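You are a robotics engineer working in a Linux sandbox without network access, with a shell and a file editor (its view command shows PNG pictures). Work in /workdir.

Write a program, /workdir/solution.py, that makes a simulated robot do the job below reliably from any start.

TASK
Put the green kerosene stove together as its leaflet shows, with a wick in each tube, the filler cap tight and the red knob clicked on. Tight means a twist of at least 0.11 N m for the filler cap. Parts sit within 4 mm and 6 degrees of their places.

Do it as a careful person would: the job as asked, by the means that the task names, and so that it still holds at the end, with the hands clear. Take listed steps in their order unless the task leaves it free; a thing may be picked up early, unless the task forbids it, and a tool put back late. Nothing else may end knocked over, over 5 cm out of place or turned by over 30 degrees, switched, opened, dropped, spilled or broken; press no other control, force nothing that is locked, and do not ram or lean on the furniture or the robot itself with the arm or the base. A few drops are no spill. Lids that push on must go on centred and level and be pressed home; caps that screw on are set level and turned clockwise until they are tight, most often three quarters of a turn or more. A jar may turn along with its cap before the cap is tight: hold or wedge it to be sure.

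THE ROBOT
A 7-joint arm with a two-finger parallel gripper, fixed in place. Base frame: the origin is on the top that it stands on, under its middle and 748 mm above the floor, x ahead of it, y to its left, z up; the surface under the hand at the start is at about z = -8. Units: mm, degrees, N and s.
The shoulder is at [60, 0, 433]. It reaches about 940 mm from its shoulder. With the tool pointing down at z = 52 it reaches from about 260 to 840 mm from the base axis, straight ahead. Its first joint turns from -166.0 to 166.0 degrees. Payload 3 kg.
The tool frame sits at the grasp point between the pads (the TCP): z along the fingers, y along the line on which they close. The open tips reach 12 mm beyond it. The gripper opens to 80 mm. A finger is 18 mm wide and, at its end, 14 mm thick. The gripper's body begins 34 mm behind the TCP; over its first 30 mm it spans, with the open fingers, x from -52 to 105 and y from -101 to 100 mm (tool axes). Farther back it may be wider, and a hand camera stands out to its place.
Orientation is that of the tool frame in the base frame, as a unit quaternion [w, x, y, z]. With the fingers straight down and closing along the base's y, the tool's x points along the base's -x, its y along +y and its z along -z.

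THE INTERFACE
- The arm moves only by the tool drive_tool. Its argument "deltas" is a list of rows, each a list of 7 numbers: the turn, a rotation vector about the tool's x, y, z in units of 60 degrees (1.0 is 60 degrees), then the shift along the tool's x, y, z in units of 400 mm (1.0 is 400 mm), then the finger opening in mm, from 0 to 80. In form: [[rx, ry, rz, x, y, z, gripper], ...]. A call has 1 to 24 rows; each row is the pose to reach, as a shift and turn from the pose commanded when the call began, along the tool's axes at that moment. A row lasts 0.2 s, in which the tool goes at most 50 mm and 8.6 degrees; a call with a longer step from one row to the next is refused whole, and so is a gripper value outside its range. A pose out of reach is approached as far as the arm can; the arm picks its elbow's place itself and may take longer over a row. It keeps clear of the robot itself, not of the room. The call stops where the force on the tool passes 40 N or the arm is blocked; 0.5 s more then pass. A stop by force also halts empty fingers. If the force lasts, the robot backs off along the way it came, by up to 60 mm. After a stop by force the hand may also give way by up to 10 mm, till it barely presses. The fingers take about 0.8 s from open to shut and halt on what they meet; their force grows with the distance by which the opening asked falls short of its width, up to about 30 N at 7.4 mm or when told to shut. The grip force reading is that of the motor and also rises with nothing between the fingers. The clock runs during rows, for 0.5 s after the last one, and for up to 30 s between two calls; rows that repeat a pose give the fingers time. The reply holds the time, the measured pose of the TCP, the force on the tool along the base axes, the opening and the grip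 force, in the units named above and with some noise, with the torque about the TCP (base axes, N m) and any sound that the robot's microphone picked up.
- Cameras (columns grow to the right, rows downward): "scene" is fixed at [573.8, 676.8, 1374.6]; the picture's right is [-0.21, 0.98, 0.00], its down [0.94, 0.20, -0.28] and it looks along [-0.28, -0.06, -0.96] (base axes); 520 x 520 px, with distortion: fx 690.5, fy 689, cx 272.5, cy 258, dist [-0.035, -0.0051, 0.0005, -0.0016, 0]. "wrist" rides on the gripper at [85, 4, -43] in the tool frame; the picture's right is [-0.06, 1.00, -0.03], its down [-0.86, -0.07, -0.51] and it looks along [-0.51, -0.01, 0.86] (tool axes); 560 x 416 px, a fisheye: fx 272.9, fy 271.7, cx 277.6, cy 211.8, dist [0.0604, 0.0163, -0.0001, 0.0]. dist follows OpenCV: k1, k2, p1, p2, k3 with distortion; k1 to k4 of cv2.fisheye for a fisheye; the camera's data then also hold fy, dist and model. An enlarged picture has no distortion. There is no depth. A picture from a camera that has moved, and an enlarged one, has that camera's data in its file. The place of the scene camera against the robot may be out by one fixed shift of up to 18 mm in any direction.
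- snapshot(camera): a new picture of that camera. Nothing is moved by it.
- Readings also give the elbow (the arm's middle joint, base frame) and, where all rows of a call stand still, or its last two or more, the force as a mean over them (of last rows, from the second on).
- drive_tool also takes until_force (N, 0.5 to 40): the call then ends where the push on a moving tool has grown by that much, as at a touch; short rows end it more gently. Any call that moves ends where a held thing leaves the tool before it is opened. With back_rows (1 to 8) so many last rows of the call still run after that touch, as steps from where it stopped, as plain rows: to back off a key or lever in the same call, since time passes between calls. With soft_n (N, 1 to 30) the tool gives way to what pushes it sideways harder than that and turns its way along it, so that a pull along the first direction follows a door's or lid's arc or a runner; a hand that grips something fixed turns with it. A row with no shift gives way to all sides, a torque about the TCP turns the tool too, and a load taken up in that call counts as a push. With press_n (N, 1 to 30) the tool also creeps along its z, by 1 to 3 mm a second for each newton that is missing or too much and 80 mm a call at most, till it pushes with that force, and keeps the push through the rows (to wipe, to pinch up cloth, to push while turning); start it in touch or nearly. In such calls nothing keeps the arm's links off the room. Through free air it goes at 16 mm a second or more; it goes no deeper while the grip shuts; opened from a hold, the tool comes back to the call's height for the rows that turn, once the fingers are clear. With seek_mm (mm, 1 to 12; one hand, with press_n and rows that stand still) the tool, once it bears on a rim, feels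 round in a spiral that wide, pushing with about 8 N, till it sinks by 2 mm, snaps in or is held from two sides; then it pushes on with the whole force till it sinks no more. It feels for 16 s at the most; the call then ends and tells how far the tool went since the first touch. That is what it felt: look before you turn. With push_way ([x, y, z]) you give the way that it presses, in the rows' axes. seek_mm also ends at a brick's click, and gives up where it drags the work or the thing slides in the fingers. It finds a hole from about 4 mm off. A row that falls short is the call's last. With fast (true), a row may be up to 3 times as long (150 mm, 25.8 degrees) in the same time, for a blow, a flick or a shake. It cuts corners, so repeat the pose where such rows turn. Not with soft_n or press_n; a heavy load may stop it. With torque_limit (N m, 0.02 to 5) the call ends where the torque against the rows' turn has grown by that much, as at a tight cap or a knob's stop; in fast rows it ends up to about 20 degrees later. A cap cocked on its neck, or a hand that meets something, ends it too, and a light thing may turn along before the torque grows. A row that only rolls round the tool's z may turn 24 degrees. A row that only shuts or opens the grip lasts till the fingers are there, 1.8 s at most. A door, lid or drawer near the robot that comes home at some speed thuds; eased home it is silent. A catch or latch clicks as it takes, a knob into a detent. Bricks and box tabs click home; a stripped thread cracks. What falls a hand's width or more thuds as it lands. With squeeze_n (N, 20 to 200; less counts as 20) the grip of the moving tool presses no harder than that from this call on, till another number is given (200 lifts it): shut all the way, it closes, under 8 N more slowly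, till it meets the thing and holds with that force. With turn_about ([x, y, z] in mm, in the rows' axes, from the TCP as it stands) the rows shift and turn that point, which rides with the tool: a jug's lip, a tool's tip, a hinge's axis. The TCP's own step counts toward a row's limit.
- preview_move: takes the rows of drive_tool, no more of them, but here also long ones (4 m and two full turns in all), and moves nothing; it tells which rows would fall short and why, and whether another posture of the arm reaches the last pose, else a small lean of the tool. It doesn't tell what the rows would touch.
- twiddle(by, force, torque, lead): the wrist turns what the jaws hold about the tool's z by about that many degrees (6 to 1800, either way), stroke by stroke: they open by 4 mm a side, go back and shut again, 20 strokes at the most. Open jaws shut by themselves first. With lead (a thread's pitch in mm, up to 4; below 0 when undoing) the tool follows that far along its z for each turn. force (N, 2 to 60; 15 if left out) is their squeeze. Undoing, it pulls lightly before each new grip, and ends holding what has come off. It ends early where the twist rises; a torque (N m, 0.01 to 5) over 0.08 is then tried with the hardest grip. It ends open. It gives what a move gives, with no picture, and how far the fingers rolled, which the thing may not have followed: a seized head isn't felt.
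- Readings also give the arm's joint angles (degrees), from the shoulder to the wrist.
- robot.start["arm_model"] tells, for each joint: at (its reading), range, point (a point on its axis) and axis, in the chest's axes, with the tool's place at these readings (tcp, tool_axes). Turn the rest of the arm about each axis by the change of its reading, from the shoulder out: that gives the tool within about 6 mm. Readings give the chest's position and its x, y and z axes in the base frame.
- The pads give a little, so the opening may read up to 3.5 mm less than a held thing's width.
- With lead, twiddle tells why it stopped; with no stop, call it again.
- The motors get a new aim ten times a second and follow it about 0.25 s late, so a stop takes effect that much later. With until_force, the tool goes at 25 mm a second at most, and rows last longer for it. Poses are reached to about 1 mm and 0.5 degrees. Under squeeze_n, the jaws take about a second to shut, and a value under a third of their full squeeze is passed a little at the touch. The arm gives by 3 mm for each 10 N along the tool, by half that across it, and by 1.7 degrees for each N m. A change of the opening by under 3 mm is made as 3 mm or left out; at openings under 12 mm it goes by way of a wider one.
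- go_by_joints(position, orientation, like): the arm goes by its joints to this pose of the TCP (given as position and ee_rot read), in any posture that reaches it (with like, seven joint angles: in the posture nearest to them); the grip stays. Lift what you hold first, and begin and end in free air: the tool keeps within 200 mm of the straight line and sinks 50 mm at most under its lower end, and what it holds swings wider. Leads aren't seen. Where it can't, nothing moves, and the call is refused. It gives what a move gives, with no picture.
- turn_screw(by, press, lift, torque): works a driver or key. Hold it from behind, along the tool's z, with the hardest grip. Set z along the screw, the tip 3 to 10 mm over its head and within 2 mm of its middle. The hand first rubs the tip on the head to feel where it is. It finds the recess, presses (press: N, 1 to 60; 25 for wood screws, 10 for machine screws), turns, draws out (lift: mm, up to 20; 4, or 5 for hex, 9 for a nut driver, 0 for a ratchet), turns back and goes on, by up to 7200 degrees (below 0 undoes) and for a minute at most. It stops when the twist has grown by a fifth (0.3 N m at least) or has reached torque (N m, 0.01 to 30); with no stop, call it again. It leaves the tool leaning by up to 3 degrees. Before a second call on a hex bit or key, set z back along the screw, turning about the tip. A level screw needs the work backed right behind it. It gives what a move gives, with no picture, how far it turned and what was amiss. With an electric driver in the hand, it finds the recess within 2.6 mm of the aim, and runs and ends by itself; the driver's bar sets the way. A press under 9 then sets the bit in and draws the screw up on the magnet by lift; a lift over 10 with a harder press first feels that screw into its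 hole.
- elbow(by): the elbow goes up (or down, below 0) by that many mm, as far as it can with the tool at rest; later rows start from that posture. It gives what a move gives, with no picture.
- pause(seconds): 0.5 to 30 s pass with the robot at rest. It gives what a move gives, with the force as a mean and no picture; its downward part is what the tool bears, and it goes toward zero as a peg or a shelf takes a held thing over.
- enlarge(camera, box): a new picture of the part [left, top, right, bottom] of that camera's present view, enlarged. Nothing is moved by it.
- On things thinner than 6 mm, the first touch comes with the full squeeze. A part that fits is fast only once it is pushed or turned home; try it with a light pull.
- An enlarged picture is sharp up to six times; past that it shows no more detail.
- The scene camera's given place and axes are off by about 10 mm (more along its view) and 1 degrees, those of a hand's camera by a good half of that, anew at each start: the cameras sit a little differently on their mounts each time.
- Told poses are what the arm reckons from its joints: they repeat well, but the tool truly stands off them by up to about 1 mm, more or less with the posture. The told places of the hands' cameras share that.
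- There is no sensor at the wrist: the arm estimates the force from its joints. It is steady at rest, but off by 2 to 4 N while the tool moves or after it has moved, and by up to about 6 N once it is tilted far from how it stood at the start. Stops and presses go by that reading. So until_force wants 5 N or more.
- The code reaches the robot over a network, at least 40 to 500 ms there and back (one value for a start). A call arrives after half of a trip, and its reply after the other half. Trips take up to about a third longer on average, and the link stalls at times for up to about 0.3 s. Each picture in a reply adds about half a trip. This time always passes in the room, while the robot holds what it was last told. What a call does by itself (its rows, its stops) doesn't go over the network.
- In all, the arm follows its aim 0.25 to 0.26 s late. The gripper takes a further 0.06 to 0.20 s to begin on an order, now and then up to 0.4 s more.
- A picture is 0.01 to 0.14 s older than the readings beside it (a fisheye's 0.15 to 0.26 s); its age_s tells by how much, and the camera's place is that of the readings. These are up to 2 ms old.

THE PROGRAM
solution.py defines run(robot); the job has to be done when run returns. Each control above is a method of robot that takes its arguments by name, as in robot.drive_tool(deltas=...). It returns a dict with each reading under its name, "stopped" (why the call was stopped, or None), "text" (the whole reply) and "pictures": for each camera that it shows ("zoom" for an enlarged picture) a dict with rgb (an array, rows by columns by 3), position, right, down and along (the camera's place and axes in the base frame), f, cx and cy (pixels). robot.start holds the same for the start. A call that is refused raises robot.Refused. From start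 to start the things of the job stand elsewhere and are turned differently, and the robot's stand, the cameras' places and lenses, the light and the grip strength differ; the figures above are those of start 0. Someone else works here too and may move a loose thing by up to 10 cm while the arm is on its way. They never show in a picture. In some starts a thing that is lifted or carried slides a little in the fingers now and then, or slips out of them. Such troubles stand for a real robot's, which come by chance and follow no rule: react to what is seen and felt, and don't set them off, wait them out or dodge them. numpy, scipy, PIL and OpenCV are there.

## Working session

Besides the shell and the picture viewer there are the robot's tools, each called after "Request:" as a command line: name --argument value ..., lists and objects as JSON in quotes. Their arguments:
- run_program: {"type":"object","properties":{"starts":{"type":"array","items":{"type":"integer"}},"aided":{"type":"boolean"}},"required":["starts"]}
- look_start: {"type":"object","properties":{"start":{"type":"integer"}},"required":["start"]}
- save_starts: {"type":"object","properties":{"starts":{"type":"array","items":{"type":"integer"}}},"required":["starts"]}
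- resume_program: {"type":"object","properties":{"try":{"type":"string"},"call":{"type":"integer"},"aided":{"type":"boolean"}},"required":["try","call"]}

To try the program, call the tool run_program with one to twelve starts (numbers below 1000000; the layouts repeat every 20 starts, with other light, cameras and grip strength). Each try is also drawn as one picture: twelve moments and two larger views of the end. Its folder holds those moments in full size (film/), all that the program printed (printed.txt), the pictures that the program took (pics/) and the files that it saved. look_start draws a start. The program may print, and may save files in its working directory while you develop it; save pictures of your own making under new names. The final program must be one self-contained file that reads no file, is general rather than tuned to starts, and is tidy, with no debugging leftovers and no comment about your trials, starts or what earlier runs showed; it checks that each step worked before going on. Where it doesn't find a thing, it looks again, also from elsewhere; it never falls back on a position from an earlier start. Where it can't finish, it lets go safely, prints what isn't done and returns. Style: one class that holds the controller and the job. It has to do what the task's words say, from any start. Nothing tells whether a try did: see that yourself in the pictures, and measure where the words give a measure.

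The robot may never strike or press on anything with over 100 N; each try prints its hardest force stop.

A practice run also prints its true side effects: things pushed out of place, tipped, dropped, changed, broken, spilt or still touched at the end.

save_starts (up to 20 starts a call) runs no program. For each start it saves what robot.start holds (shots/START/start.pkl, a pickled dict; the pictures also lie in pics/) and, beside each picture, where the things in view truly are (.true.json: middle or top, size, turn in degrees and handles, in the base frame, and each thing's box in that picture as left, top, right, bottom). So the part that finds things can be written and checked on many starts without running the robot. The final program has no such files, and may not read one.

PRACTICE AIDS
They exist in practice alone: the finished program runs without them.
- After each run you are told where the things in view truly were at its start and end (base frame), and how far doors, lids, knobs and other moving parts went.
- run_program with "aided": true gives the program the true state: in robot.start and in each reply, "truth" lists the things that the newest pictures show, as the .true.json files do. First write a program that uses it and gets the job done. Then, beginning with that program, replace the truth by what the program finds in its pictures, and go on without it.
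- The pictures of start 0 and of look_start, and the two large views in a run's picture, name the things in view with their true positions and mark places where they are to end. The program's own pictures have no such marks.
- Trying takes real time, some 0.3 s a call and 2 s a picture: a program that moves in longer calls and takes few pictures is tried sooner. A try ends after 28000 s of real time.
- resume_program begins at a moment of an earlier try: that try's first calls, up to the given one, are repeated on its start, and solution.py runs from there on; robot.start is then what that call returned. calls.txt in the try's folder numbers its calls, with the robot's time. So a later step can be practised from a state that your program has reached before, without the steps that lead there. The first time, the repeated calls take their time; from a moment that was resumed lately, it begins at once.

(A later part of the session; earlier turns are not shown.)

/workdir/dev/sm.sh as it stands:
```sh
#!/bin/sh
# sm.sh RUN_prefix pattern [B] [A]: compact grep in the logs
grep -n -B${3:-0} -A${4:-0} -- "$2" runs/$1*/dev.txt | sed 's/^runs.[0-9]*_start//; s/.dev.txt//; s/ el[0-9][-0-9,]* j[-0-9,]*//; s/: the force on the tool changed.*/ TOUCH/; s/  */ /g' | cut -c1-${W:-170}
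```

Request:
run_program --starts '[34,22,0,3,5,6,7,8,9,11,12,13]' --aided true

```text
start 34: the program ran to its end; ended at 981 s after 430 calls; force stops 1, the hardest at 40 N; side effects: none; picture: runs/019_start34/film.png
truly, at the start (base frame, mm): stove tank middle [453.0, -123.0, 60.0], turned 70.0 degrees; stove wick middle [669.0, -14.0, 34.0], turned 99.0 degrees; stove wick middle [638.0, 16.0, 34.0], turned 87.0 degrees; stove wick middle [700.0, 17.0, 34.0], turned -6.0 degrees; stove wick middle [669.0, 47.0, 34.0], turned 118.0 degrees; stove wick middle [731.0, 48.0, 34.0], turned 46.0 degrees; stove wick middle [700.0, 78.0, 34.0], turned -47.0 degrees; inner flame sleeve middle [833.0, 134.0, 44.0], turned -53.0 degrees; outer flame sleeve middle [730.0, 191.0, 52.0], turned -71.0 degrees; flame spreader middle [381.0, -406.0, 14.0], turned 61.0 degrees; heat shield middle [576.0, 100.0, 59.0], turned -114.0 degrees; pot stand middle [244.0, -252.0, 74.0], turned 55.0 degrees; filler cap middle [291.0, -83.0, 8.0], turned 53.0 degrees; wick knob middle [436.0, -311.0, 9.0], turned -137.0 degrees; stove leaflet middle [409.0, 236.0, 123.0], turned 57.0 degrees; wick holder middle [684.0, 32.0, 13.0], turned 45.0 degrees
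truly, at the end (base frame, mm): stove tank middle [453.0, -120.0, 60.0], turned 70.0 degrees; stove wick middle [441.0, -154.0, 115.0], turned 50.0 degrees; stove wick middle [431.0, -92.0, 115.0], turned -126.0 degrees; stove wick middle [476.0, -147.0, 115.0], turned -22.0 degrees; stove wick middle [418.0, -126.0, 115.0], turned -35.0 degrees; inner flame sleeve middle [453.0, -120.0, 131.0], turned -144.0 degrees; outer flame sleeve middle [453.0, -121.0, 126.0], turned -99.0 degrees; flame spreader middle [454.0, -120.0, 180.0], turned 91.0 degrees; heat shield middle [454.0, -119.0, 122.0], turned -119.0 degrees; pot stand middle [453.0, -120.0, 136.0], turned 70.0 degrees; filler cap middle [536.0, -151.0, 74.0], turned 69.0 degrees; wick knob middle [438.0, -31.0, 78.0], turned -127.0 degrees
The stove is put together.

start 22: the program ran to its end; ended at 722 s after 336 calls; force stops 0; side effects: none; picture: runs/019_start22/film.png
truly, at the start (base frame, mm): stove tank middle [86.0, 523.0, 55.0], turned 135.0 degrees; stove wick middle [80.0, 747.0, 30.0], turned 105.0 degrees; stove wick middle [52.0, 716.0, 30.0], turned 22.0 degrees; stove wick middle [49.0, 776.0, 30.0], turned 102.0 degrees; stove wick middle [21.0, 745.0, 30.0], turned 65.0 degrees; stove wick middle [19.0, 805.0, 30.0], turned -147.0 degrees; stove wick middle [-10.0, 774.0, 30.0], turned -26.0 degrees; inner flame sleeve middle [-130.0, 790.0, 39.0], turned -99.0 degrees; outer flame sleeve middle [-233.0, 744.0, 47.0], turned -140.0 degrees; flame spreader middle [404.0, 331.0, 11.0], turned 177.0 degrees; heat shield middle [-129.0, 613.0, 55.0], turned -52.0 degrees; pot stand middle [196.0, 247.0, 69.0], turned 161.0 degrees; filler cap middle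 [242.0, 474.0, 5.0], turned -92.0 degrees; wick knob middle [365.0, 456.0, 6.0], turned -44.0 degrees; stove leaflet middle [-233.0, 445.0, 129.0], turned 135.0 degrees
truly, at the end (base frame, mm): stove tank middle [86.0, 523.0, 55.0], turned 135.0 degrees; stove wick middle [80.0, 747.0, 30.0], turned 105.0 degrees; stove wick middle [52.0, 716.0, 30.0], turned 22.0 degrees; stove wick middle [49.0, 776.0, 30.0], turned 102.0 degrees; stove wick middle [21.0, 745.0, 30.0], turned 65.0 degrees; stove wick middle [19.0, 805.0, 30.0], turned -147.0 degrees; stove wick middle [-10.0, 774.0, 30.0], turned -26.0 degrees; inner flame sleeve middle [-130.0, 790.0, 39.0], turned -99.0 degrees; outer flame sleeve middle [-233.0, 744.0, 47.0], turned -140.0 degrees; flame spreader middle [404.0, 331.0, 11.0], turned 177.0 degrees; heat shield middle [-129.0, 613.0, 55.0], turned -52.0 degrees; pot stand middle [196.0, 247.0, 69.0], turned 161.0 degrees; filler cap middle [222.0, 534.0, 11.0], turned -99.0 degrees; wick knob middle [365.0, 456.0, 6.0], turned -44.0 degrees; plunger middle [367.0, 164.0, 61.0], turned 92.0 degrees; press barrel middle [371.0, 90.0, 41.0], turned 76.0 degrees
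filler cap: it slipped out of the fingers
filler cap: it was not found
filler cap: it was not found
filler cap: it was not found
Stopped: the filler cap could not be put on. Not done: filler cap, red knob, wick, wick, wick, wick, wick, wick, inner sleeve, spreader, outer sleeve, heat shield, pot stand

start 0: the program ran to its end; ended at 1192 s after 625 calls; force stops 0; side effects: none; picture: runs/019_start0/film.png
truly, at the start (base frame, mm): stove tank middle [168.0, 498.0, 50.0], turned 137.0 degrees; stove wick middle [99.0, 714.0, 25.0], turned -81.0 degrees; stove wick middle [65.0, 688.0, 25.0], turned -174.0 degrees; stove wick middle [72.0, 748.0, 25.0], turned 160.0 degrees; stove wick middle [39.0, 721.0, 25.0], turned -180.0 degrees; stove wick middle [46.0, 781.0, 25.0], turned 47.0 degrees; stove wick middle [13.0, 755.0, 25.0], turned -90.0 degrees; inner flame sleeve middle [-211.0, 667.0, 35.0], turned -61.0 degrees; outer flame sleeve middle [-94.0, 791.0, 42.0], turned 103.0 degrees; flame spreader middle [395.0, 460.0, 6.0], turned -66.0 degrees; heat shield middle [-19.0, 605.0, 50.0], turned 131.0 degrees; pot stand middle [340.0, 301.0, 64.0], turned 131.0 degrees; filler cap middle [170.0, 672.0, 0.0], turned -160.0 degrees; wick knob middle [506.0, 362.0, 1.0], turned 172.0 degrees; stove leaflet middle [-70.0, 373.0, 120.0], turned 136.0 degrees; wick holder middle [56.0, 735.0, 5.0], turned 128.0 degrees
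truly, at the end (base frame, mm): stove tank middle [168.0, 498.0, 50.0], turned 137.0 degrees; stove wick middle [142.0, 522.0, 104.0], turned -114.0 degrees; stove wick middle [193.0, 474.0, 104.0], turned 163.0 degrees; stove wick middle [135.0, 489.0, 104.0], turned 166.0 degrees; stove wick middle [201.0, 509.0, 104.0], turned 86.0 degrees; stove wick middle [175.0, 532.0, 104.0], turned -144.0 degrees; inner flame sleeve middle [168.0, 499.0, 119.0], turned -94.0 degrees; outer flame sleeve middle [168.0, 498.0, 115.0], turned 91.0 degrees; flame spreader middle [168.0, 500.0, 167.0], turned -146.0 degrees; heat shield middle [12.0, 670.0, 64.0], turned 138.0 degrees; pot stand middle [340.0, 301.0, 64.0], turned 131.0 degrees; filler cap middle [227.0, 561.0, 64.0], turned 161.0 degrees; wick knob middle [82.0, 518.0, 68.0], turned 139.0 degrees; wick holder middle [54.0, 738.0, 5.0], turned 128.0 degrees; stove leaflet middle [-70.0, 373.0, 120.0], turned 136.0 degrees
wick: the hand met something on its way down
heat shield: it slipped out of the fingers
heat shield: it was not found
heat shield: it was not found
heat shield: it was not found
Stopped: the heat shield could not be put on. Not done: heat shield, pot stand

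start 3: the program ran to its end; ended at 1011 s after 382 calls; force stops 0; side effects: none; picture: runs/019_start3/film.png
truly, at the start (base frame, mm): stove tank middle [423.0, 318.0, 48.0], turned 104.0 degrees; stove wick middle [525.0, 508.0, 24.0], turned -134.0 degrees; stove wick middle [484.0, 503.0, 24.0], turned 27.0 degrees; stove wick middle [520.0, 549.0, 24.0], turned 96.0 degrees; stove wick middle [479.0, 544.0, 24.0], turned -162.0 degrees; stove wick middle [515.0, 590.0, 24.0], turned 13.0 degrees; stove wick middle [474.0, 585.0, 24.0], turned -156.0 degrees; inner flame sleeve middle [536.0, 693.0, 33.0], turned -18.0 degrees; outer flame sleeve middle [395.0, 531.0, 40.0], turned -80.0 degrees; flame spreader middle [576.0, 49.0, 5.0], turned 64.0 degrees; heat shield middle [363.0, 662.0, 48.0], turned 96.0 degrees; pot stand middle [378.0, 46.0, 62.0], turned 177.0 degrees; filler cap middle [603.0, 311.0, -1.0], turned 71.0 degrees; wick knob middle [574.0, 146.0, 0.0], turned -151.0 degrees
truly, at the end (base frame, mm): stove tank middle [442.0, 235.0, 48.0], turned 103.0 degrees; stove wick middle [434.0, 269.0, 101.0], turned -171.0 degrees; stove wick middle [450.0, 202.0, 101.0], turned 10.0 degrees; stove wick middle [409.0, 245.0, 101.0], turned 29.0 degrees; stove wick middle [475.0, 226.0, 101.0], turned 51.0 degrees; stove wick middle [417.0, 213.0, 101.0], turned -109.0 degrees; stove wick middle [467.0, 258.0, 101.0], turned 167.0 degrees; inner flame sleeve middle [442.0, 235.0, 116.0], turned -135.0 degrees; outer flame sleeve middle [442.0, 236.0, 112.0], turned -87.0 degrees; flame spreader middle [442.0, 235.0, 163.0], turned 23.0 degrees; heat shield middle [443.0, 235.0, 107.0], turned 51.0 degrees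; pot stand middle [441.0, 235.0, 121.0], turned -137.0 degrees; filler cap middle [525.0, 254.0, 62.0], turned -140.0 degrees; wick knob middle [383.0, 299.0, 66.0], turned 162.0 degrees
The stove is put together.

start 5: the program ran to its end; ended at 806 s after 370 calls; force stops 0; side effects: none; picture: runs/019_start5/film.png
truly, at the start (base frame, mm): stove tank middle [92.0, 468.0, 50.0], turned 154.0 degrees; stove wick middle [96.0, 676.0, 26.0], turned -81.0 degrees; stove wick middle [61.0, 656.0, 26.0], turned -17.0 degrees; stove wick middle [75.0, 711.0, 26.0], turned 3.0 degrees; stove wick middle [41.0, 690.0, 26.0], turned -139.0 degrees; stove wick middle [54.0, 745.0, 26.0], turned 178.0 degrees; stove wick middle [20.0, 724.0, 26.0], turned 11.0 degrees; inner flame sleeve middle [-19.0, 780.0, 36.0], turned -157.0 degrees; outer flame sleeve middle [-226.0, 702.0, 43.0], turned 148.0 degrees; flame spreader middle [337.0, 397.0, 8.0], turned 179.0 degrees; heat shield middle [271.0, 251.0, 50.0], turned -136.0 degrees; pot stand middle [-65.0, 612.0, 63.0], turned 133.0 degrees; filler cap middle [397.0, 459.0, 3.0], turned 103.0 degrees; wick knob middle [475.0, 383.0, 4.0], turned -121.0 degrees; stove leaflet middle [-177.0, 420.0, 121.0], turned 138.0 degrees; wick holder middle [58.0, 700.0, 7.0], turned 121.0 degrees
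truly, at the end (base frame, mm): stove tank middle [92.0, 468.0, 50.0], turned 154.0 degrees; stove wick middle [121.0, 453.0, 101.0], turned -33.0 degrees; stove wick middle [65.0, 450.0, 101.0], turned -62.0 degrees; stove wick middle [119.0, 486.0, 101.0], turned -105.0 degrees; stove wick middle [94.0, 435.0, 101.0], turned 112.0 degrees; stove wick middle [89.0, 501.0, 101.0], turned -66.0 degrees; inner flame sleeve middle [92.0, 467.0, 115.0], turned 126.0 degrees; outer flame sleeve middle [93.0, 467.0, 111.0], turned 160.0 degrees; flame spreader middle [93.0, 467.0, 160.0], turned -146.0 degrees; heat shield middle [91.0, 468.0, 107.0], turned -73.0 degrees; pot stand middle [92.0, 467.0, 120.0], turned 154.0 degrees; filler cap middle [128.0, 541.0, 63.0], turned 143.0 degrees; stove leaflet middle [-177.0, 420.0, 121.0], turned 138.0 degrees; wick holder middle [58.0, 700.0, 7.0], turned 121.0 degrees
The stove is put together.

start 6: the program ran to its end; ended at 900 s after 388 calls; force stops 0; side effects: none; picture: runs/019_start6/film.png
truly, at the start (base frame, mm): stove tank middle [154.0, 450.0, 52.0], turned 135.0 degrees; stove wick middle [172.0, 644.0, 27.0], turned -31.0 degrees; stove wick middle [143.0, 615.0, 27.0], turned 43.0 degrees; stove wick middle [143.0, 674.0, 27.0], turned 9.0 degrees; stove wick middle [114.0, 644.0, 27.0], turned -47.0 degrees; stove wick middle [114.0, 703.0, 27.0], turned -101.0 degrees; stove wick middle [84.0, 674.0, 27.0], turned -3.0 degrees; inner flame sleeve middle [4.0, 795.0, 36.0], turned 170.0 degrees; outer flame sleeve middle [-162.0, 646.0, 44.0], turned -146.0 degrees; flame spreader middle [535.0, 341.0, 8.0], turned -60.0 degrees; heat shield middle [-7.0, 595.0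, 51.0], turned 154.0 degrees; pot stand middle [355.0, 216.0, 65.0], turned 122.0 degrees; filler cap middle [226.0, 604.0, 2.0], turned -129.0 degrees; wick knob middle [396.0, 471.0, 3.0], turned 51.0 degrees; stove leaflet middle [-137.0, 399.0, 123.0], turned 139.0 degrees; wick holder middle [128.0, 659.0, 7.0], turned 135.0 degrees
truly, at the end (base frame, mm): stove tank middle [154.0, 450.0, 52.0], turned 135.0 degrees; stove wick middle [145.0, 417.0, 104.0], turned 1.0 degrees; stove wick middle [178.0, 426.0, 104.0], turned 38.0 degrees; stove wick middle [130.0, 474.0, 104.0], turned -16.0 degrees; stove wick middle [186.0, 459.0, 104.0], turned -122.0 degrees; stove wick middle [121.0, 442.0, 104.0], turned -166.0 degrees; inner flame sleeve middle [154.0, 450.0, 119.0], turned 155.0 degrees; outer flame sleeve middle [155.0, 450.0, 115.0], turned -164.0 degrees; flame spreader middle [154.0, 450.0, 166.0], turned -15.0 degrees; heat shield middle [153.0, 449.0, 110.0], turned 156.0 degrees; pot stand middle [154.0, 450.0, 124.0], turned 135.0 degrees; filler cap middle [214.0, 510.0, 65.0], turned -58.0 degrees; wick knob middle [71.0, 473.0, 69.0], turned 126.0 degrees; stove leaflet middle [-137.0, 399.0, 123.0], turned 139.0 degrees; wick holder middle [128.0, 659.0, 7.0], turned 135.0 degrees
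The stove is put together.

start 7: the program ran to its end; ended at 977 s after 434 calls; force stops 0; side effects: none; picture: runs/019_start7/film.png
truly, at the start (base frame, mm): stove tank middle [185.0, 501.0, 49.0], turned 127.0 degrees; stove wick middle [169.0, 717.0, 24.0], turned 52.0 degrees; stove wick middle [138.0, 687.0, 24.0], turned -175.0 degrees; stove wick middle [140.0, 748.0, 24.0], turned -146.0 degrees; stove wick middle [109.0, 718.0, 24.0], turned -24.0 degrees; stove wick middle [110.0, 778.0, 24.0], turned -19.0 degrees; stove wick middle [79.0, 749.0, 24.0], turned 53.0 degrees; inner flame sleeve middle [27.0, 811.0, 33.0], turned -162.0 degrees; outer flame sleeve middle [-96.0, 751.0, 41.0], turned 40.0 degrees; flame spreader middle [376.0, 299.0, 4.0], turned 35.0 degrees; heat shield middle [-22.0, 617.0, 49.0], turned 120.0 degrees; pot stand middle [227.0, 257.0, 63.0], turned 140.0 degrees; filler cap middle [360.0, 365.0, -2.0], turned 128.0 degrees; wick knob middle [504.0, 425.0, -1.0], turned 71.0 degrees; stove leaflet middle [-156.0, 485.0, 118.0], turned 132.0 degrees
truly, at the end (base frame, mm): stove tank middle [185.0, 501.0, 49.0], turned 127.0 degrees; stove wick middle [165.0, 530.0, 103.0], turned 61.0 degrees; stove wick middle [172.0, 469.0, 103.0], turned 171.0 degrees; stove wick middle [151.0, 497.0, 103.0], turned -139.0 degrees; stove wick middle [206.0, 473.0, 103.0], turned -58.0 degrees; stove wick middle [220.0, 505.0, 103.0], turned 50.0 degrees; inner flame sleeve middle [186.0, 501.0, 119.0], turned 105.0 degrees; outer flame sleeve middle [186.0, 500.0, 114.0], turned 39.0 degrees; flame spreader middle [186.0, 501.0, 167.0], turned 2.0 degrees; heat shield middle [186.0, 502.0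, 109.0], turned 97.0 degrees; pot stand middle [186.0, 501.0, 124.0], turned 126.0 degrees; filler cap middle [255.0, 553.0, 63.0], turned 91.0 degrees; wick knob middle [104.0, 536.0, 67.0], turned 129.0 degrees; stove leaflet middle [-156.0, 485.0, 118.0], turned 132.0 degrees; wick holder middle [124.0, 733.0, 3.0], turned 134.0 degrees
The stove is put together.

start 8: the program ran to its end; ended at 882 s after 401 calls; force stops 0; side effects: none; picture: runs/019_start8/film.png
truly, at the start (base frame, mm): stove tank middle [439.0, 327.0, 49.0], turned 76.0 degrees; stove wick middle [587.0, 504.0, 24.0], turned 134.0 degrees; stove wick middle [546.0, 498.0, 24.0], turned -169.0 degrees; stove wick middle [580.0, 546.0, 24.0], turned 18.0 degrees; stove wick middle [539.0, 539.0, 24.0], turned -99.0 degrees; stove wick middle [574.0, 587.0, 24.0], turned 122.0 degrees; stove wick middle [532.0, 580.0, 24.0], turned 164.0 degrees; inner flame sleeve middle [508.0, 700.0, 34.0], turned 131.0 degrees; outer flame sleeve middle [352.0, 695.0, 41.0], turned -1.0 degrees; flame spreader middle [585.0, -40.0, 5.0], turned 154.0 degrees; heat shield middle [370.0, 558.0, 49.0], turned 87.0 degrees; pot stand middle [380.0, 26.0, 63.0], turned -169.0 degrees; filler cap middle [613.0, 305.0, -1.0], turned 155.0 degrees; wick knob middle [523.0, 114.0, 0.0], turned 137.0 degrees; barrel lid middle [526.0, -105.0, 0.0], turned 90.0 degrees; cross handle middle [619.0, -145.0, 6.0], turned 49.0 degrees
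truly, at the end (base frame, mm): stove tank middle [439.0, 327.0, 49.0], turned 76.0 degrees; stove wick middle [413.0, 351.0, 102.0], turned 137.0 degrees; stove wick middle [405.0, 318.0, 102.0], turned 24.0 degrees; stove wick middle [463.0, 304.0, 102.0], turned -82.0 degrees; stove wick middle [472.0, 337.0, 102.0], turned 118.0 degrees; stove wick middle [431.0, 294.0, 102.0], turned 121.0 degrees; inner flame sleeve middle [438.0, 327.0, 117.0], turned 17.0 degrees; outer flame sleeve middle [439.0, 328.0, 113.0], turned -27.0 degrees; flame spreader middle [438.0, 327.0, 165.0], turned -160.0 degrees; heat shield middle [439.0, 328.0, 108.0], turned 74.0 degrees; pot stand middle [439.0, 327.0, 122.0], turned -164.0 degrees; filler cap middle [522.0, 307.0, 63.0], turned 95.0 degrees; stove leaflet middle [175.0, 475.0, 118.0], turned 92.0 degrees; wick holder middle [560.0, 542.0, 4.0], turned 99.0 degrees
The stove is put together.

start 9: the program ran to its end; ended at 941 s after 428 calls; force stops 0; side effects: none; picture: runs/019_start9/film.png
truly, at the start (base frame, mm): stove tank middle [248.0, 479.0, 46.0], turned 150.0 degrees; stove wick middle [244.0, 711.0, 23.0], turned -91.0 degrees; stove wick middle [213.0, 688.0, 23.0], turned -2.0 degrees; stove wick middle [221.0, 742.0, 23.0], turned -149.0 degrees; stove wick middle [190.0, 719.0, 23.0], turned -68.0 degrees; stove wick middle [197.0, 773.0, 23.0], turned -77.0 degrees; stove wick middle [166.0, 749.0, 23.0], turned -145.0 degrees; inner flame sleeve middle [69.0, 773.0, 32.0], turned 159.0 degrees; outer flame sleeve middle [-76.0, 690.0, 39.0], turned 154.0 degrees; flame spreader middle [419.0, 529.0, 5.0], turned -144.0 degrees; heat shield middle [99.0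, 596.0, 46.0], turned 138.0 degrees; pot stand middle [368.0, 252.0, 58.0], turned 147.0 degrees; filler cap middle [618.0, 318.0, 0.0], turned 119.0 degrees; wick knob middle [519.0, 317.0, 1.0], turned -163.0 degrees; plunger middle [508.0, 169.0, 60.0], turned -178.0 degrees; barrel lid middle [559.0, 238.0, 2.0], turned 91.0 degrees
truly, at the end (base frame, mm): stove tank middle [248.0, 479.0, 46.0], turned 150.0 degrees; stove wick middle [248.0, 448.0, 95.0], turned -42.0 degrees; stove wick middle [220.0, 463.0, 95.0], turned -120.0 degrees; stove wick middle [275.0, 463.0, 95.0], turned -98.0 degrees; stove wick middle [247.0, 511.0, 95.0], turned -25.0 degrees; stove wick middle [275.0, 495.0, 95.0], turned 135.0 degrees; inner flame sleeve middle [248.0, 479.0, 109.0], turned 139.0 degrees; outer flame sleeve middle [248.0, 480.0, 105.0], turned 125.0 degrees; flame spreader middle [248.0, 479.0, 153.0], turned -164.0 degrees; heat shield middle [248.0, 479.0, 101.0], turned 110.0 degrees; pot stand middle [248.0, 479.0, 114.0], turned -90.0 degrees; filler cap middle [287.0, 548.0, 58.0], turned 0.0 degrees; stove leaflet middle [-12.0, 398.0, 118.0], turned 135.0 degrees; wick holder middle [205.0, 730.0, 4.0], turned 127.0 degrees
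pot stand: it isn't where it was
The stove is put together.

start 11: the program ran to its end; ended at 1258 s after 541 calls; force stops 0; side effects: none; picture: runs/019_start11/film.png
truly, at the start (base frame, mm): stove tank middle [268.0, 467.0, 50.0], turned 144.0 degrees; stove wick middle [212.0, 673.0, 26.0], turned 98.0 degrees; stove wick middle [173.0, 672.0, 26.0], turned 8.0 degrees; stove wick middle [211.0, 713.0, 26.0], turned -173.0 degrees; stove wick middle [172.0, 712.0, 26.0], turned 19.0 degrees; stove wick middle [210.0, 753.0, 26.0], turned 101.0 degrees; stove wick middle [170.0, 752.0, 26.0], turned -99.0 degrees; inner flame sleeve middle [39.0, 798.0, 35.0], turned 5.0 degrees; outer flame sleeve middle [121.0, 555.0, 42.0], turned -145.0 degrees; flame spreader middle [310.0, 649.0, 8.0], turned 138.0 degrees; heat shield middle [-75.0, 683.0, 49.0], turned 149.0 degrees; pot stand middle [492.0, 320.0, 63.0], turned -41.0 degrees; filler cap middle [441.0, 522.0, 2.0], turned -31.0 degrees; wick knob middle [383.0, 552.0, 3.0], turned 48.0 degrees; plunger middle [418.0, 111.0, 56.0], turned 154.0 degrees; barrel lid middle [533.0, 171.0, 4.0], turned 100.0 degrees
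truly, at the end (base frame, mm): stove tank middle [268.0, 468.0, 50.0], turned 144.0 degrees; stove wick middle [297.0, 482.0, 100.0], turned 2.0 degrees; stove wick middle [270.0, 500.0, 100.0], turned 63.0 degrees; stove wick middle [241.0, 487.0, 100.0], turned -179.0 degrees; stove wick middle [264.0, 436.0, 100.0], turned 13.0 degrees; stove wick middle [238.0, 455.0, 100.0], turned 65.0 degrees; stove wick middle [294.0, 449.0, 100.0], turned -146.0 degrees; inner flame sleeve middle [112.0, 820.0, 17.0], turned -74.0 degrees; outer flame sleeve middle [121.0, 555.0, 42.0], turned -145.0 degrees; flame spreader middle [310.0, 649.0, 8.0], turned 138.0 degrees; heat shield middle [-75.0, 683.0, 49.0], turned 149.0 degrees; pot stand middle [492.0, 320.0, 63.0], turned -41.0 degrees; filler cap middle [315.0, 534.0, 63.0], turned -133.0 degrees; wick knob middle [185.0, 476.0, 66.0], turned 12.0 degrees; wick holder middle [191.0, 713.0, 7.0], turned 91.0 degrees; stove leaflet middle [-5.0, 364.0, 123.0], turned 135.0 degrees
inner sleeve: it slipped out of the fingers
inner sleeve: it was not found
inner sleeve: it was not found
inner sleeve: it was not found
Stopped: the inner sleeve could not be put on. Not done: inner sleeve, spreader, outer sleeve, heat shield, pot stand

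start 12: the program ran to its end; ended at 1202 s after 442 calls; force stops 0; side effects: none; picture: runs/019_start12/film.png
truly, at the start (base frame, mm): stove tank middle [405.0, 304.0, 55.0], turned 70.0 degrees; stove wick middle [496.0, 474.0, 30.0], turned 61.0 degrees; stove wick middle [455.0, 483.0, 30.0], turned -8.0 degrees; stove wick middle [505.0, 515.0, 30.0], turned -162.0 degrees; stove wick middle [465.0, 524.0, 30.0], turned 86.0 degrees; stove wick middle [515.0, 556.0, 30.0], turned 7.0 degrees; stove wick middle [474.0, 565.0, 30.0], turned 66.0 degrees; inner flame sleeve middle [501.0, 635.0, 39.0], turned 89.0 degrees; outer flame sleeve middle [334.0, 497.0, 47.0], turned 59.0 degrees; flame spreader middle [596.0, -12.0, 11.0], turned 10.0 degrees; heat shield middle [336.0, 684.0, 54.0], turned 106.0 degrees; pot stand middle [385.0, 73.0, 68.0], turned -109.0 degrees; filler cap middle [577.0, 315.0, 5.0], turned -74.0 degrees; wick knob middle [560.0, 218.0, 6.0], turned -57.0 degrees; barrel lid middle [458.0, -62.0, 6.0], turned 69.0 degrees; plunger middle [352.0, -82.0, 62.0], turned 84.0 degrees
truly, at the end (base frame, mm): stove tank middle [403.0, 307.0, 55.0], turned 71.0 degrees; stove wick middle [426.0, 281.0, 108.0], turned 3.0 degrees; stove wick middle [381.0, 332.0, 108.0], turned 120.0 degrees; stove wick middle [393.0, 275.0, 108.0], turned 117.0 degrees; stove wick middle [370.0, 300.0, 108.0], turned -81.0 degrees; stove wick middle [437.0, 313.0, 108.0], turned 86.0 degrees; inner flame sleeve middle [403.0, 307.0, 123.0], turned 110.0 degrees; outer flame sleeve middle [403.0, 307.0, 118.0], turned 30.0 degrees; flame spreader middle [402.0, 307.0, 170.0], turned 52.0 degrees; heat shield middle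 [404.0, 306.0, 114.0], turned 74.0 degrees; pot stand middle [403.0, 306.0, 128.0], turned -49.0 degrees; filler cap middle [484.0, 279.0, 68.0], turned -85.0 degrees; wick knob middle [386.0, 392.0, 72.0], turned -66.0 degrees; stove leaflet middle [134.0, 446.0, 124.0], turned 92.0 degrees; wick holder middle [485.0, 520.0, 10.0], turned 77.0 degrees
wick: it isn't where it was
The stove is put together.

start 13: the program ran to its end; ended at 705 s after 287 calls; force stops 0; side effects: none; picture: runs/019_start13/film.png
truly, at the start (base frame, mm): stove tank middle [451.0, 460.0, 53.0], turned 138.0 degrees; stove wick middle [408.0, 675.0, 28.0], turned -165.0 degrees; stove wick middle [380.0, 644.0, 28.0], turned 138.0 degrees; stove wick middle [376.0, 704.0, 28.0], turned -53.0 degrees; stove wick middle [348.0, 672.0, 28.0], turned -21.0 degrees; stove wick middle [345.0, 732.0, 28.0], turned -28.0 degrees; stove wick middle [316.0, 700.0, 28.0], turned -100.0 degrees; inner flame sleeve middle [301.0, 780.0, 37.0], turned 57.0 degrees; outer flame sleeve middle [96.0, 698.0, 45.0], turned 6.0 degrees; flame spreader middle [706.0, 289.0, 8.0], turned -43.0 degrees; heat shield middle [233.0, 555.0, 52.0], turned 102.0 degrees; pot stand middle [553.0, 177.0, 66.0], turned 120.0 degrees; filler cap middle [530.0, 582.0, 2.0], turned -33.0 degrees; wick knob middle [584.0, 371.0, 3.0], turned -155.0 degrees; stove leaflet middle [153.0, 343.0, 123.0], turned 128.0 degrees; folded t-shirt middle [-193.0, 337.0, 35.0], turned -49.0 degrees
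truly, at the end (base frame, mm): stove tank middle [405.0, 494.0, 53.0], turned 138.0 degrees; stove wick middle [408.0, 675.0, 28.0], turned -165.0 degrees; stove wick middle [380.0, 644.0, 28.0], turned 138.0 degrees; stove wick middle [376.0, 704.0, 28.0], turned -53.0 degrees; stove wick middle [348.0, 672.0, 28.0], turned -21.0 degrees; stove wick middle [345.0, 732.0, 28.0], turned -28.0 degrees; stove wick middle [316.0, 700.0, 28.0], turned -100.0 degrees; inner flame sleeve middle [301.0, 780.0, 37.0], turned 57.0 degrees; outer flame sleeve middle [96.0, 698.0, 45.0], turned 6.0 degrees; flame spreader middle [706.0, 289.0, 8.0], turned -43.0 degrees; heat shield middle [233.0, 555.0, 52.0], turned 102.0 degrees; pot stand middle [553.0, 177.0, 66.0], turned 120.0 degrees; filler cap middle [586.0, 523.0, 2.0], turned 158.0 degrees; wick knob middle [584.0, 371.0, 3.0], turned -155.0 degrees; stove leaflet middle [153.0, 343.0, 123.0], turned 128.0 degrees; folded t-shirt middle [-193.0, 337.0, 35.0], turned -49.0 degrees
filler cap: the tank isn't where it was
filler cap: it does not sit on its seat
filler cap: it was not found
filler cap: it was not found
Stopped: the filler cap could not be put on. Not done: filler cap, red knob, wick, wick, wick, wick, wick, wick, inner sleeve, spreader, outer sleeve, heat shield, pot stand
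```

```bash
cd /workdir; W=150 dev/sm.sh 019_start13 '!!' 9 6 | head -60
```

```text
110- > plan_turn cost 2.1
111-98 t256 follow<fly<place [511.3 529.7 99.9] h72 F [-0.1 1.9 -0.3] Mz 0.05 g 28.6 36.6
112-99 t257 follow<fly<place [508.8 525.3 100. ] h58 F [-0.1 2.5 0.1] Mz -0.07 g 28.6 36.8
113- #42 track_load<line_up cap 0.95 [509.7 525.5 80.3] tilt 0.4 err [ 0.6 0.5 -0.6] tilt 0 slide [-1. -0.9 1.1] [ 0.5 -0.4 0. ]
114- #42 track_load<line_up cap 0.95 [509.8 525.8 80.1] tilt 0.5 err [ 0.8 0.8 -0.8] tilt 0 slide [-1.3 -0.9 1.3] [ 0.4 -0.5 0.2]
115- #42 track_tank<line_up tank 0.35 [451. 460.4 -5.4] tilt 0.0 yaw 138.5 err [ 46. -33.6 -0. ] tilt 0 yaw 0.5 
116- #42 track_tank<line_up tank 0.77 [406.3 493.6 -5.4] tilt 0.0 yaw 137.6 err [ 1.3 -0.4 -0. ] tilt 0 yaw -0.4 
117- #42 track_tank<line_up tank 0.39 [482.4 621.8 -5.4] tilt 0.0 yaw -25.2 err [ 77.4 127.8 -0. ] tilt 0 yaw -43.2 
118- #42 track_tank<line_up tank 0.38 [442.1 469.1 -5.4] tilt 0.0 yaw 154.0 err [ 37.1 -24.9 -0. ] tilt 0 yaw 16.0 
119:!! filler cap: the tank isn't where it was
120-101 t262 follow<rise<withdraw [509.1 525. 128.9] h58 F [-0.1 0.8 -0.5] Mz -0.08 g 28.6 37.1
121-102 t264 follow<fly<withdraw [509.1 525. 128.9] h58 F [-0.1 0.8 -0.6] Mz -0.08 g 28.6 37.1
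122- > plan_turn cost 2.1
123-103 t270 follow<fly<place [510.5 524.8 106.2] h-149 F [0.2 0.4 0.6] Mz 0.14 g 28.6 36.8
124-104 t271 follow<fly<place [510.5 524.9 106.1] h-142 F [0.8 0.3 1.2] Mz 0.05 g 28.6 37.2
125- #43 track_load<line_up cap 0.93 [509.9 524.2 87. ] tilt 1.0 err [-0.1 0.4 0. ] tilt 1 slide [-0. -0.1 0.1] [-0.3 -0.7 0. ]
--
134-110 t280 release<place [509.3 524.1 80.4] h-142 F [-0.4 1. 1.8] Mz 0.05 g 36.4 0.1
135-111 t281 follow<rise<place [508.8 524.9 105.5] h-142 F [-0.2 1.5 0.3] Mz 0.0 g 36.4 0.1
136-112 t284 follow<fly<inspect [509.3 520.8 201. ] h-142 F [-0.5 1. -0.3] Mz 0.08 g 36.4 0.0
137- #45 track_tank<locate tank 0.35 [449.4 460.3 -5.4] tilt 0.0 yaw 138.1 err [ 44.4 -33.7 -0. ] tilt 0 yaw 0.1 
138- #45 track_tank<locate tank 0.87 [406.2 494. -5.4] tilt 0.0 yaw 137.6 err [ 1.2 -0. -0. ] tilt 0 yaw -0.4 
139- #45 track_tank<locate tank 0.39 [420.7 493.9 -5.4] tilt 0.0 yaw -78.6 err [15.7 -0.1 -0. ] tilt 0 yaw 23.4 
140- #45 track_tank<locate tank 0.37 [414.2 501.5 -5.4] tilt 0.0 yaw -154.3 err [ 9.2 7.5 -0. ] tilt 0 yaw -52.3 
141- #45 locate cap 0.45 [464.3 558.2 59.4] tilt 1.3 err [-121.8 35.1 65.5] tilt 180 
142- #45 locate cap 0.32 [464.5 558.3 59.2] tilt 5.8 err [-122.1 34.7 65.2] tilt 180 
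143:!! filler cap: it does not sit on its seat
144-114 t290 follow<rise<withdraw [509.4 521.1 230.6] h-142 F [-0.3 0.3 0.2] Mz 0.12 g 36.4 0.0
145-115 t292 follow<fly<withdraw [509.5 521.1 230.5] h-142 F [-0.3 0.3 0.2] Mz 0.12 g 36.4 0.0
146-116 t294 follow<fly<inspect [466.7 554.4 200.3] h-142 F [ 2.8 -0.8 0.6] Mz -0.03 g 36.4 0.0
147- #46 track_tank<locate tank 0.85 [406.3 494.3 -5.4] tilt 0.0 yaw 137.5 err [ 1.3 0.3 -0. ] tilt 0 yaw -0.5 
148- #46 locate cap 0.41 [465.4 558.1 59.1] tilt 0.6 err [-120.7 35.1 65.2] tilt 180 
149- #46 locate cap 0.44 [464.5 558.3 58.6] tilt 9.4 err [-122.4 34.4 64.5] tilt 180 
--
226- #79 find<survey cap 0.44 [136.4 486. -5.4] tilt 0.0 err [-449.6 -37. 0.7] tilt 180 
227-193 t478 follow<fly<inspect [444.8 425.6 155.2] h40 F [-1.3 1. 0.3] Mz -0.07 g 36.4 0.1
228-194 t484 follow<fly<inspect [732.9 144. 155.8] h12 F [-1.4 1.1 0.4] Mz -0.01 g 36.4 0.1
229-195 t486 follow<fly<inspect [765.1 71.4 198.5] h7 F [-0.9 -1.5 0.7] Mz -0.03 g 36.4 0.1
230- #80 find<survey cap 0.38 [794.3 69.2 -5.4] tilt 0.0 err [ 208.3 -453.8 0.7] tilt 180 
231- #80 find<survey cap 0.53 [793. 82. -5.4] tilt 0.0 err [ 207. -441. 0.7] tilt 180 
232-197 t490 follow<fly<inspect [778.9 45.3 198. ] h67 F [-1.8 0.6 -0.1] Mz -0.02 g 36.4 0.1
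233- #81 find<survey cap 0.45 [789.5 80.9 -5.4] tilt 0.0 err [ 203.5 -442.1 0.7] tilt 180 
234- #81 find<survey cap 0.45 [800.4 77.7 -5.4] tilt 0.0 err [ 214.4 -445.3 0.7] tilt 180 
235:!! filler cap: it was not found
236-199 t492 follow<rise<withdraw [778.9 45.4 228.6] h67 F [ 1.2 0. -1.9] Mz -0.04 g 36.4 0.1
237-200 t494 follow<fly<withdraw [778.9 45.5 228.5] h67 F [ 1.2 -0.1 -1.9] Mz -0.04 g 36.4 0.0
238-201 t500 follow<fly<inspect [612.6 424.5 157.5] h93 F [ 0.4 -1.6 0.1] Mz 0.0 g 36.4 0.0
239-202 t503 follow<fly<inspect [457.9 557.3 201.2] h107 F [ 1.1 -0.3 0.7] Mz 0.1 g 36.4 0.1
240- #82 track_tank<locate tank 0.87 [406.1 494.1 -5.4] tilt 0.0 yaw 137.6 err [ 1.1 0.1 -0. ] tilt 0 yaw -0.4 
241- #82 locate cap 0.43 [465. 558.1 58.7] tilt 1.1 err [-121. 35. 64.8] tilt 180 
--
318- #115 find<survey cap 0.44 [627.5 36.3 -5.4] tilt 0.0 err [ 41.5 -486.7 0.7] tilt 180 
319- #115 find<survey cap 0.43 [613.6 30.9 -5.4] tilt 0.0 err [ 27.6 -492.1 0.7] tilt 180 
320-279 t689 follow<fly<inspect [421.9 355.8 156.4] h118 F [ 2.1 -0.9 -0.2] Mz -0.05 g 36.4 0.1
321-280 t693 follow<fly<inspect [152.7 459. 241.5] h127 F [-0.4 0.5 0.6] Mz -0.03 g 36.4 0.1
322- #116 find<survey cap 0.48 [143.9 477.8 -5.4] tilt 0.0 err [-442.1 -45.2 0.7] tilt 180 
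323- #116 find<survey cap 0.62 [126.7 496.9 -5.4] tilt 0.0 err [-459.3 -26.1 0.7] tilt 180 
324-282 t697 follow<fly<inspect [122.6 459.2 229.2] h67 F [ 1.2 -0.7 1. ] Mz 0.06 g 36.4 0.0
325- #117 find<survey cap 0.40 [122.2 486.9 -5.4] tilt 0.0 err [-463.8 -36.1 0.7] tilt 180 
326- #117 find<survey cap 0.32 [135.9 471.5 -5.4] tilt 0.0 err [-450.1 -51.5 0.7] tilt 180 
```

```bash
cd /workdir && W=170 dev/sm.sh 019 'slipped\|met something' 3 0; W=200 dev/sm.sh 019_start34 'passed\|40 N' 2 1
```

```text
0-312- #58 confirm<take stored wick 0.92 [ 13.1 754.5 -2.2] tilt 0.0 err [ 0.1 -0.5 -0.5] tilt 0 
0-313-243 t533 follow<feel<lower [ 12.7 755. 73.2] h120 F [1.6 0.5 1.2] Mz -0.19 g 26.0 0.0 stopped in row 8 TOUCH
0-314-244 t534 follow<feel<lower [ 13.1 754.2 73.3] h120 F [ 1.7 -2.4 1.1] Mz 0.1 g 26.0 0.0 stopped in row 3 TOUCH
0:315:!! wick: the hand met something on its way down
--
0-551-418 t870 follow<rise<take [-15.2 706.5 140. ] h140 F [-0.6 -0.5 -1.4] Mz -0.12 g 1.1 29.9
0-552- > plan_turn cost 15.6
0-553-419 t872 follow<fly<place [101. 635.4 261.5] h119 F [0.4 0.2 1.1] Mz -0.17 g 0.0 23.3 stopped in row 9: the held thing left the tool; the commanded pose is now the 
0:554:!! heat shield: it slipped out of the fingers
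--
11-403-304 t716 follow<rise<take [ 40.3 798. 100.9] h-110 F [-0.4 1. -1.5] Mz -0.08 g 43.2 29.8
11-404- > plan_turn cost 0.0
11-405-305 t718 follow<fly<place [ 61.1 781.5 135.9] h-117 F [-0.1 2. -0.1] Mz -0.01 g 0.0 21.8 stopped in row 4: the held thing left the tool; the commanded pose is now 
11:406:!! inner sleeve: it slipped out of the fingers
--
22-80-77 t178 follow<rise<take [241.9 474. 46. ] h140 F [-1.5 0.1 -1.5] Mz -0.07 g 28.9 28.1
22-81- > plan_turn cost 1.9
22-82-78 t180 follow<fly<place [202.8 528.5 104.6] h100 F [ 0.1 -0.7 -0.8] Mz -0.1 g 0.0 21.1 heard: thud stopped in row 7: the held thing left the tool; the commanded po
22:83:!! filler cap: it slipped out of the fingers
236-204 t514 follow<feel<press [438.9 -33.1 100.7] h90 F [ 0.7 -0.6 2.6] Mz 0.14 g 0.0 19.4 stopped in row 5 TOUCH
237-205 t516 follow<feel<press [438.8 -33.2 100.8] h90 F [ 0.5 -1. 0.8] Mz 0.01 g 0.0 19.0 stopped in row 2 TOUCH
238:206 t517 press<secure [438.9 -33.6 99.4] h90 F [ 0.1 -1.1 0.9] Mz 0.05 g 0.0 0.0 heard: snap stopped in row 5: the force on the tool passed its limit at 
239-207 t519 follow<rise<press [439.2 -33.8 134. ] h90 F [ 0.9 -0.1 -1.4] Mz -0.01 g 0.0 0.0
```

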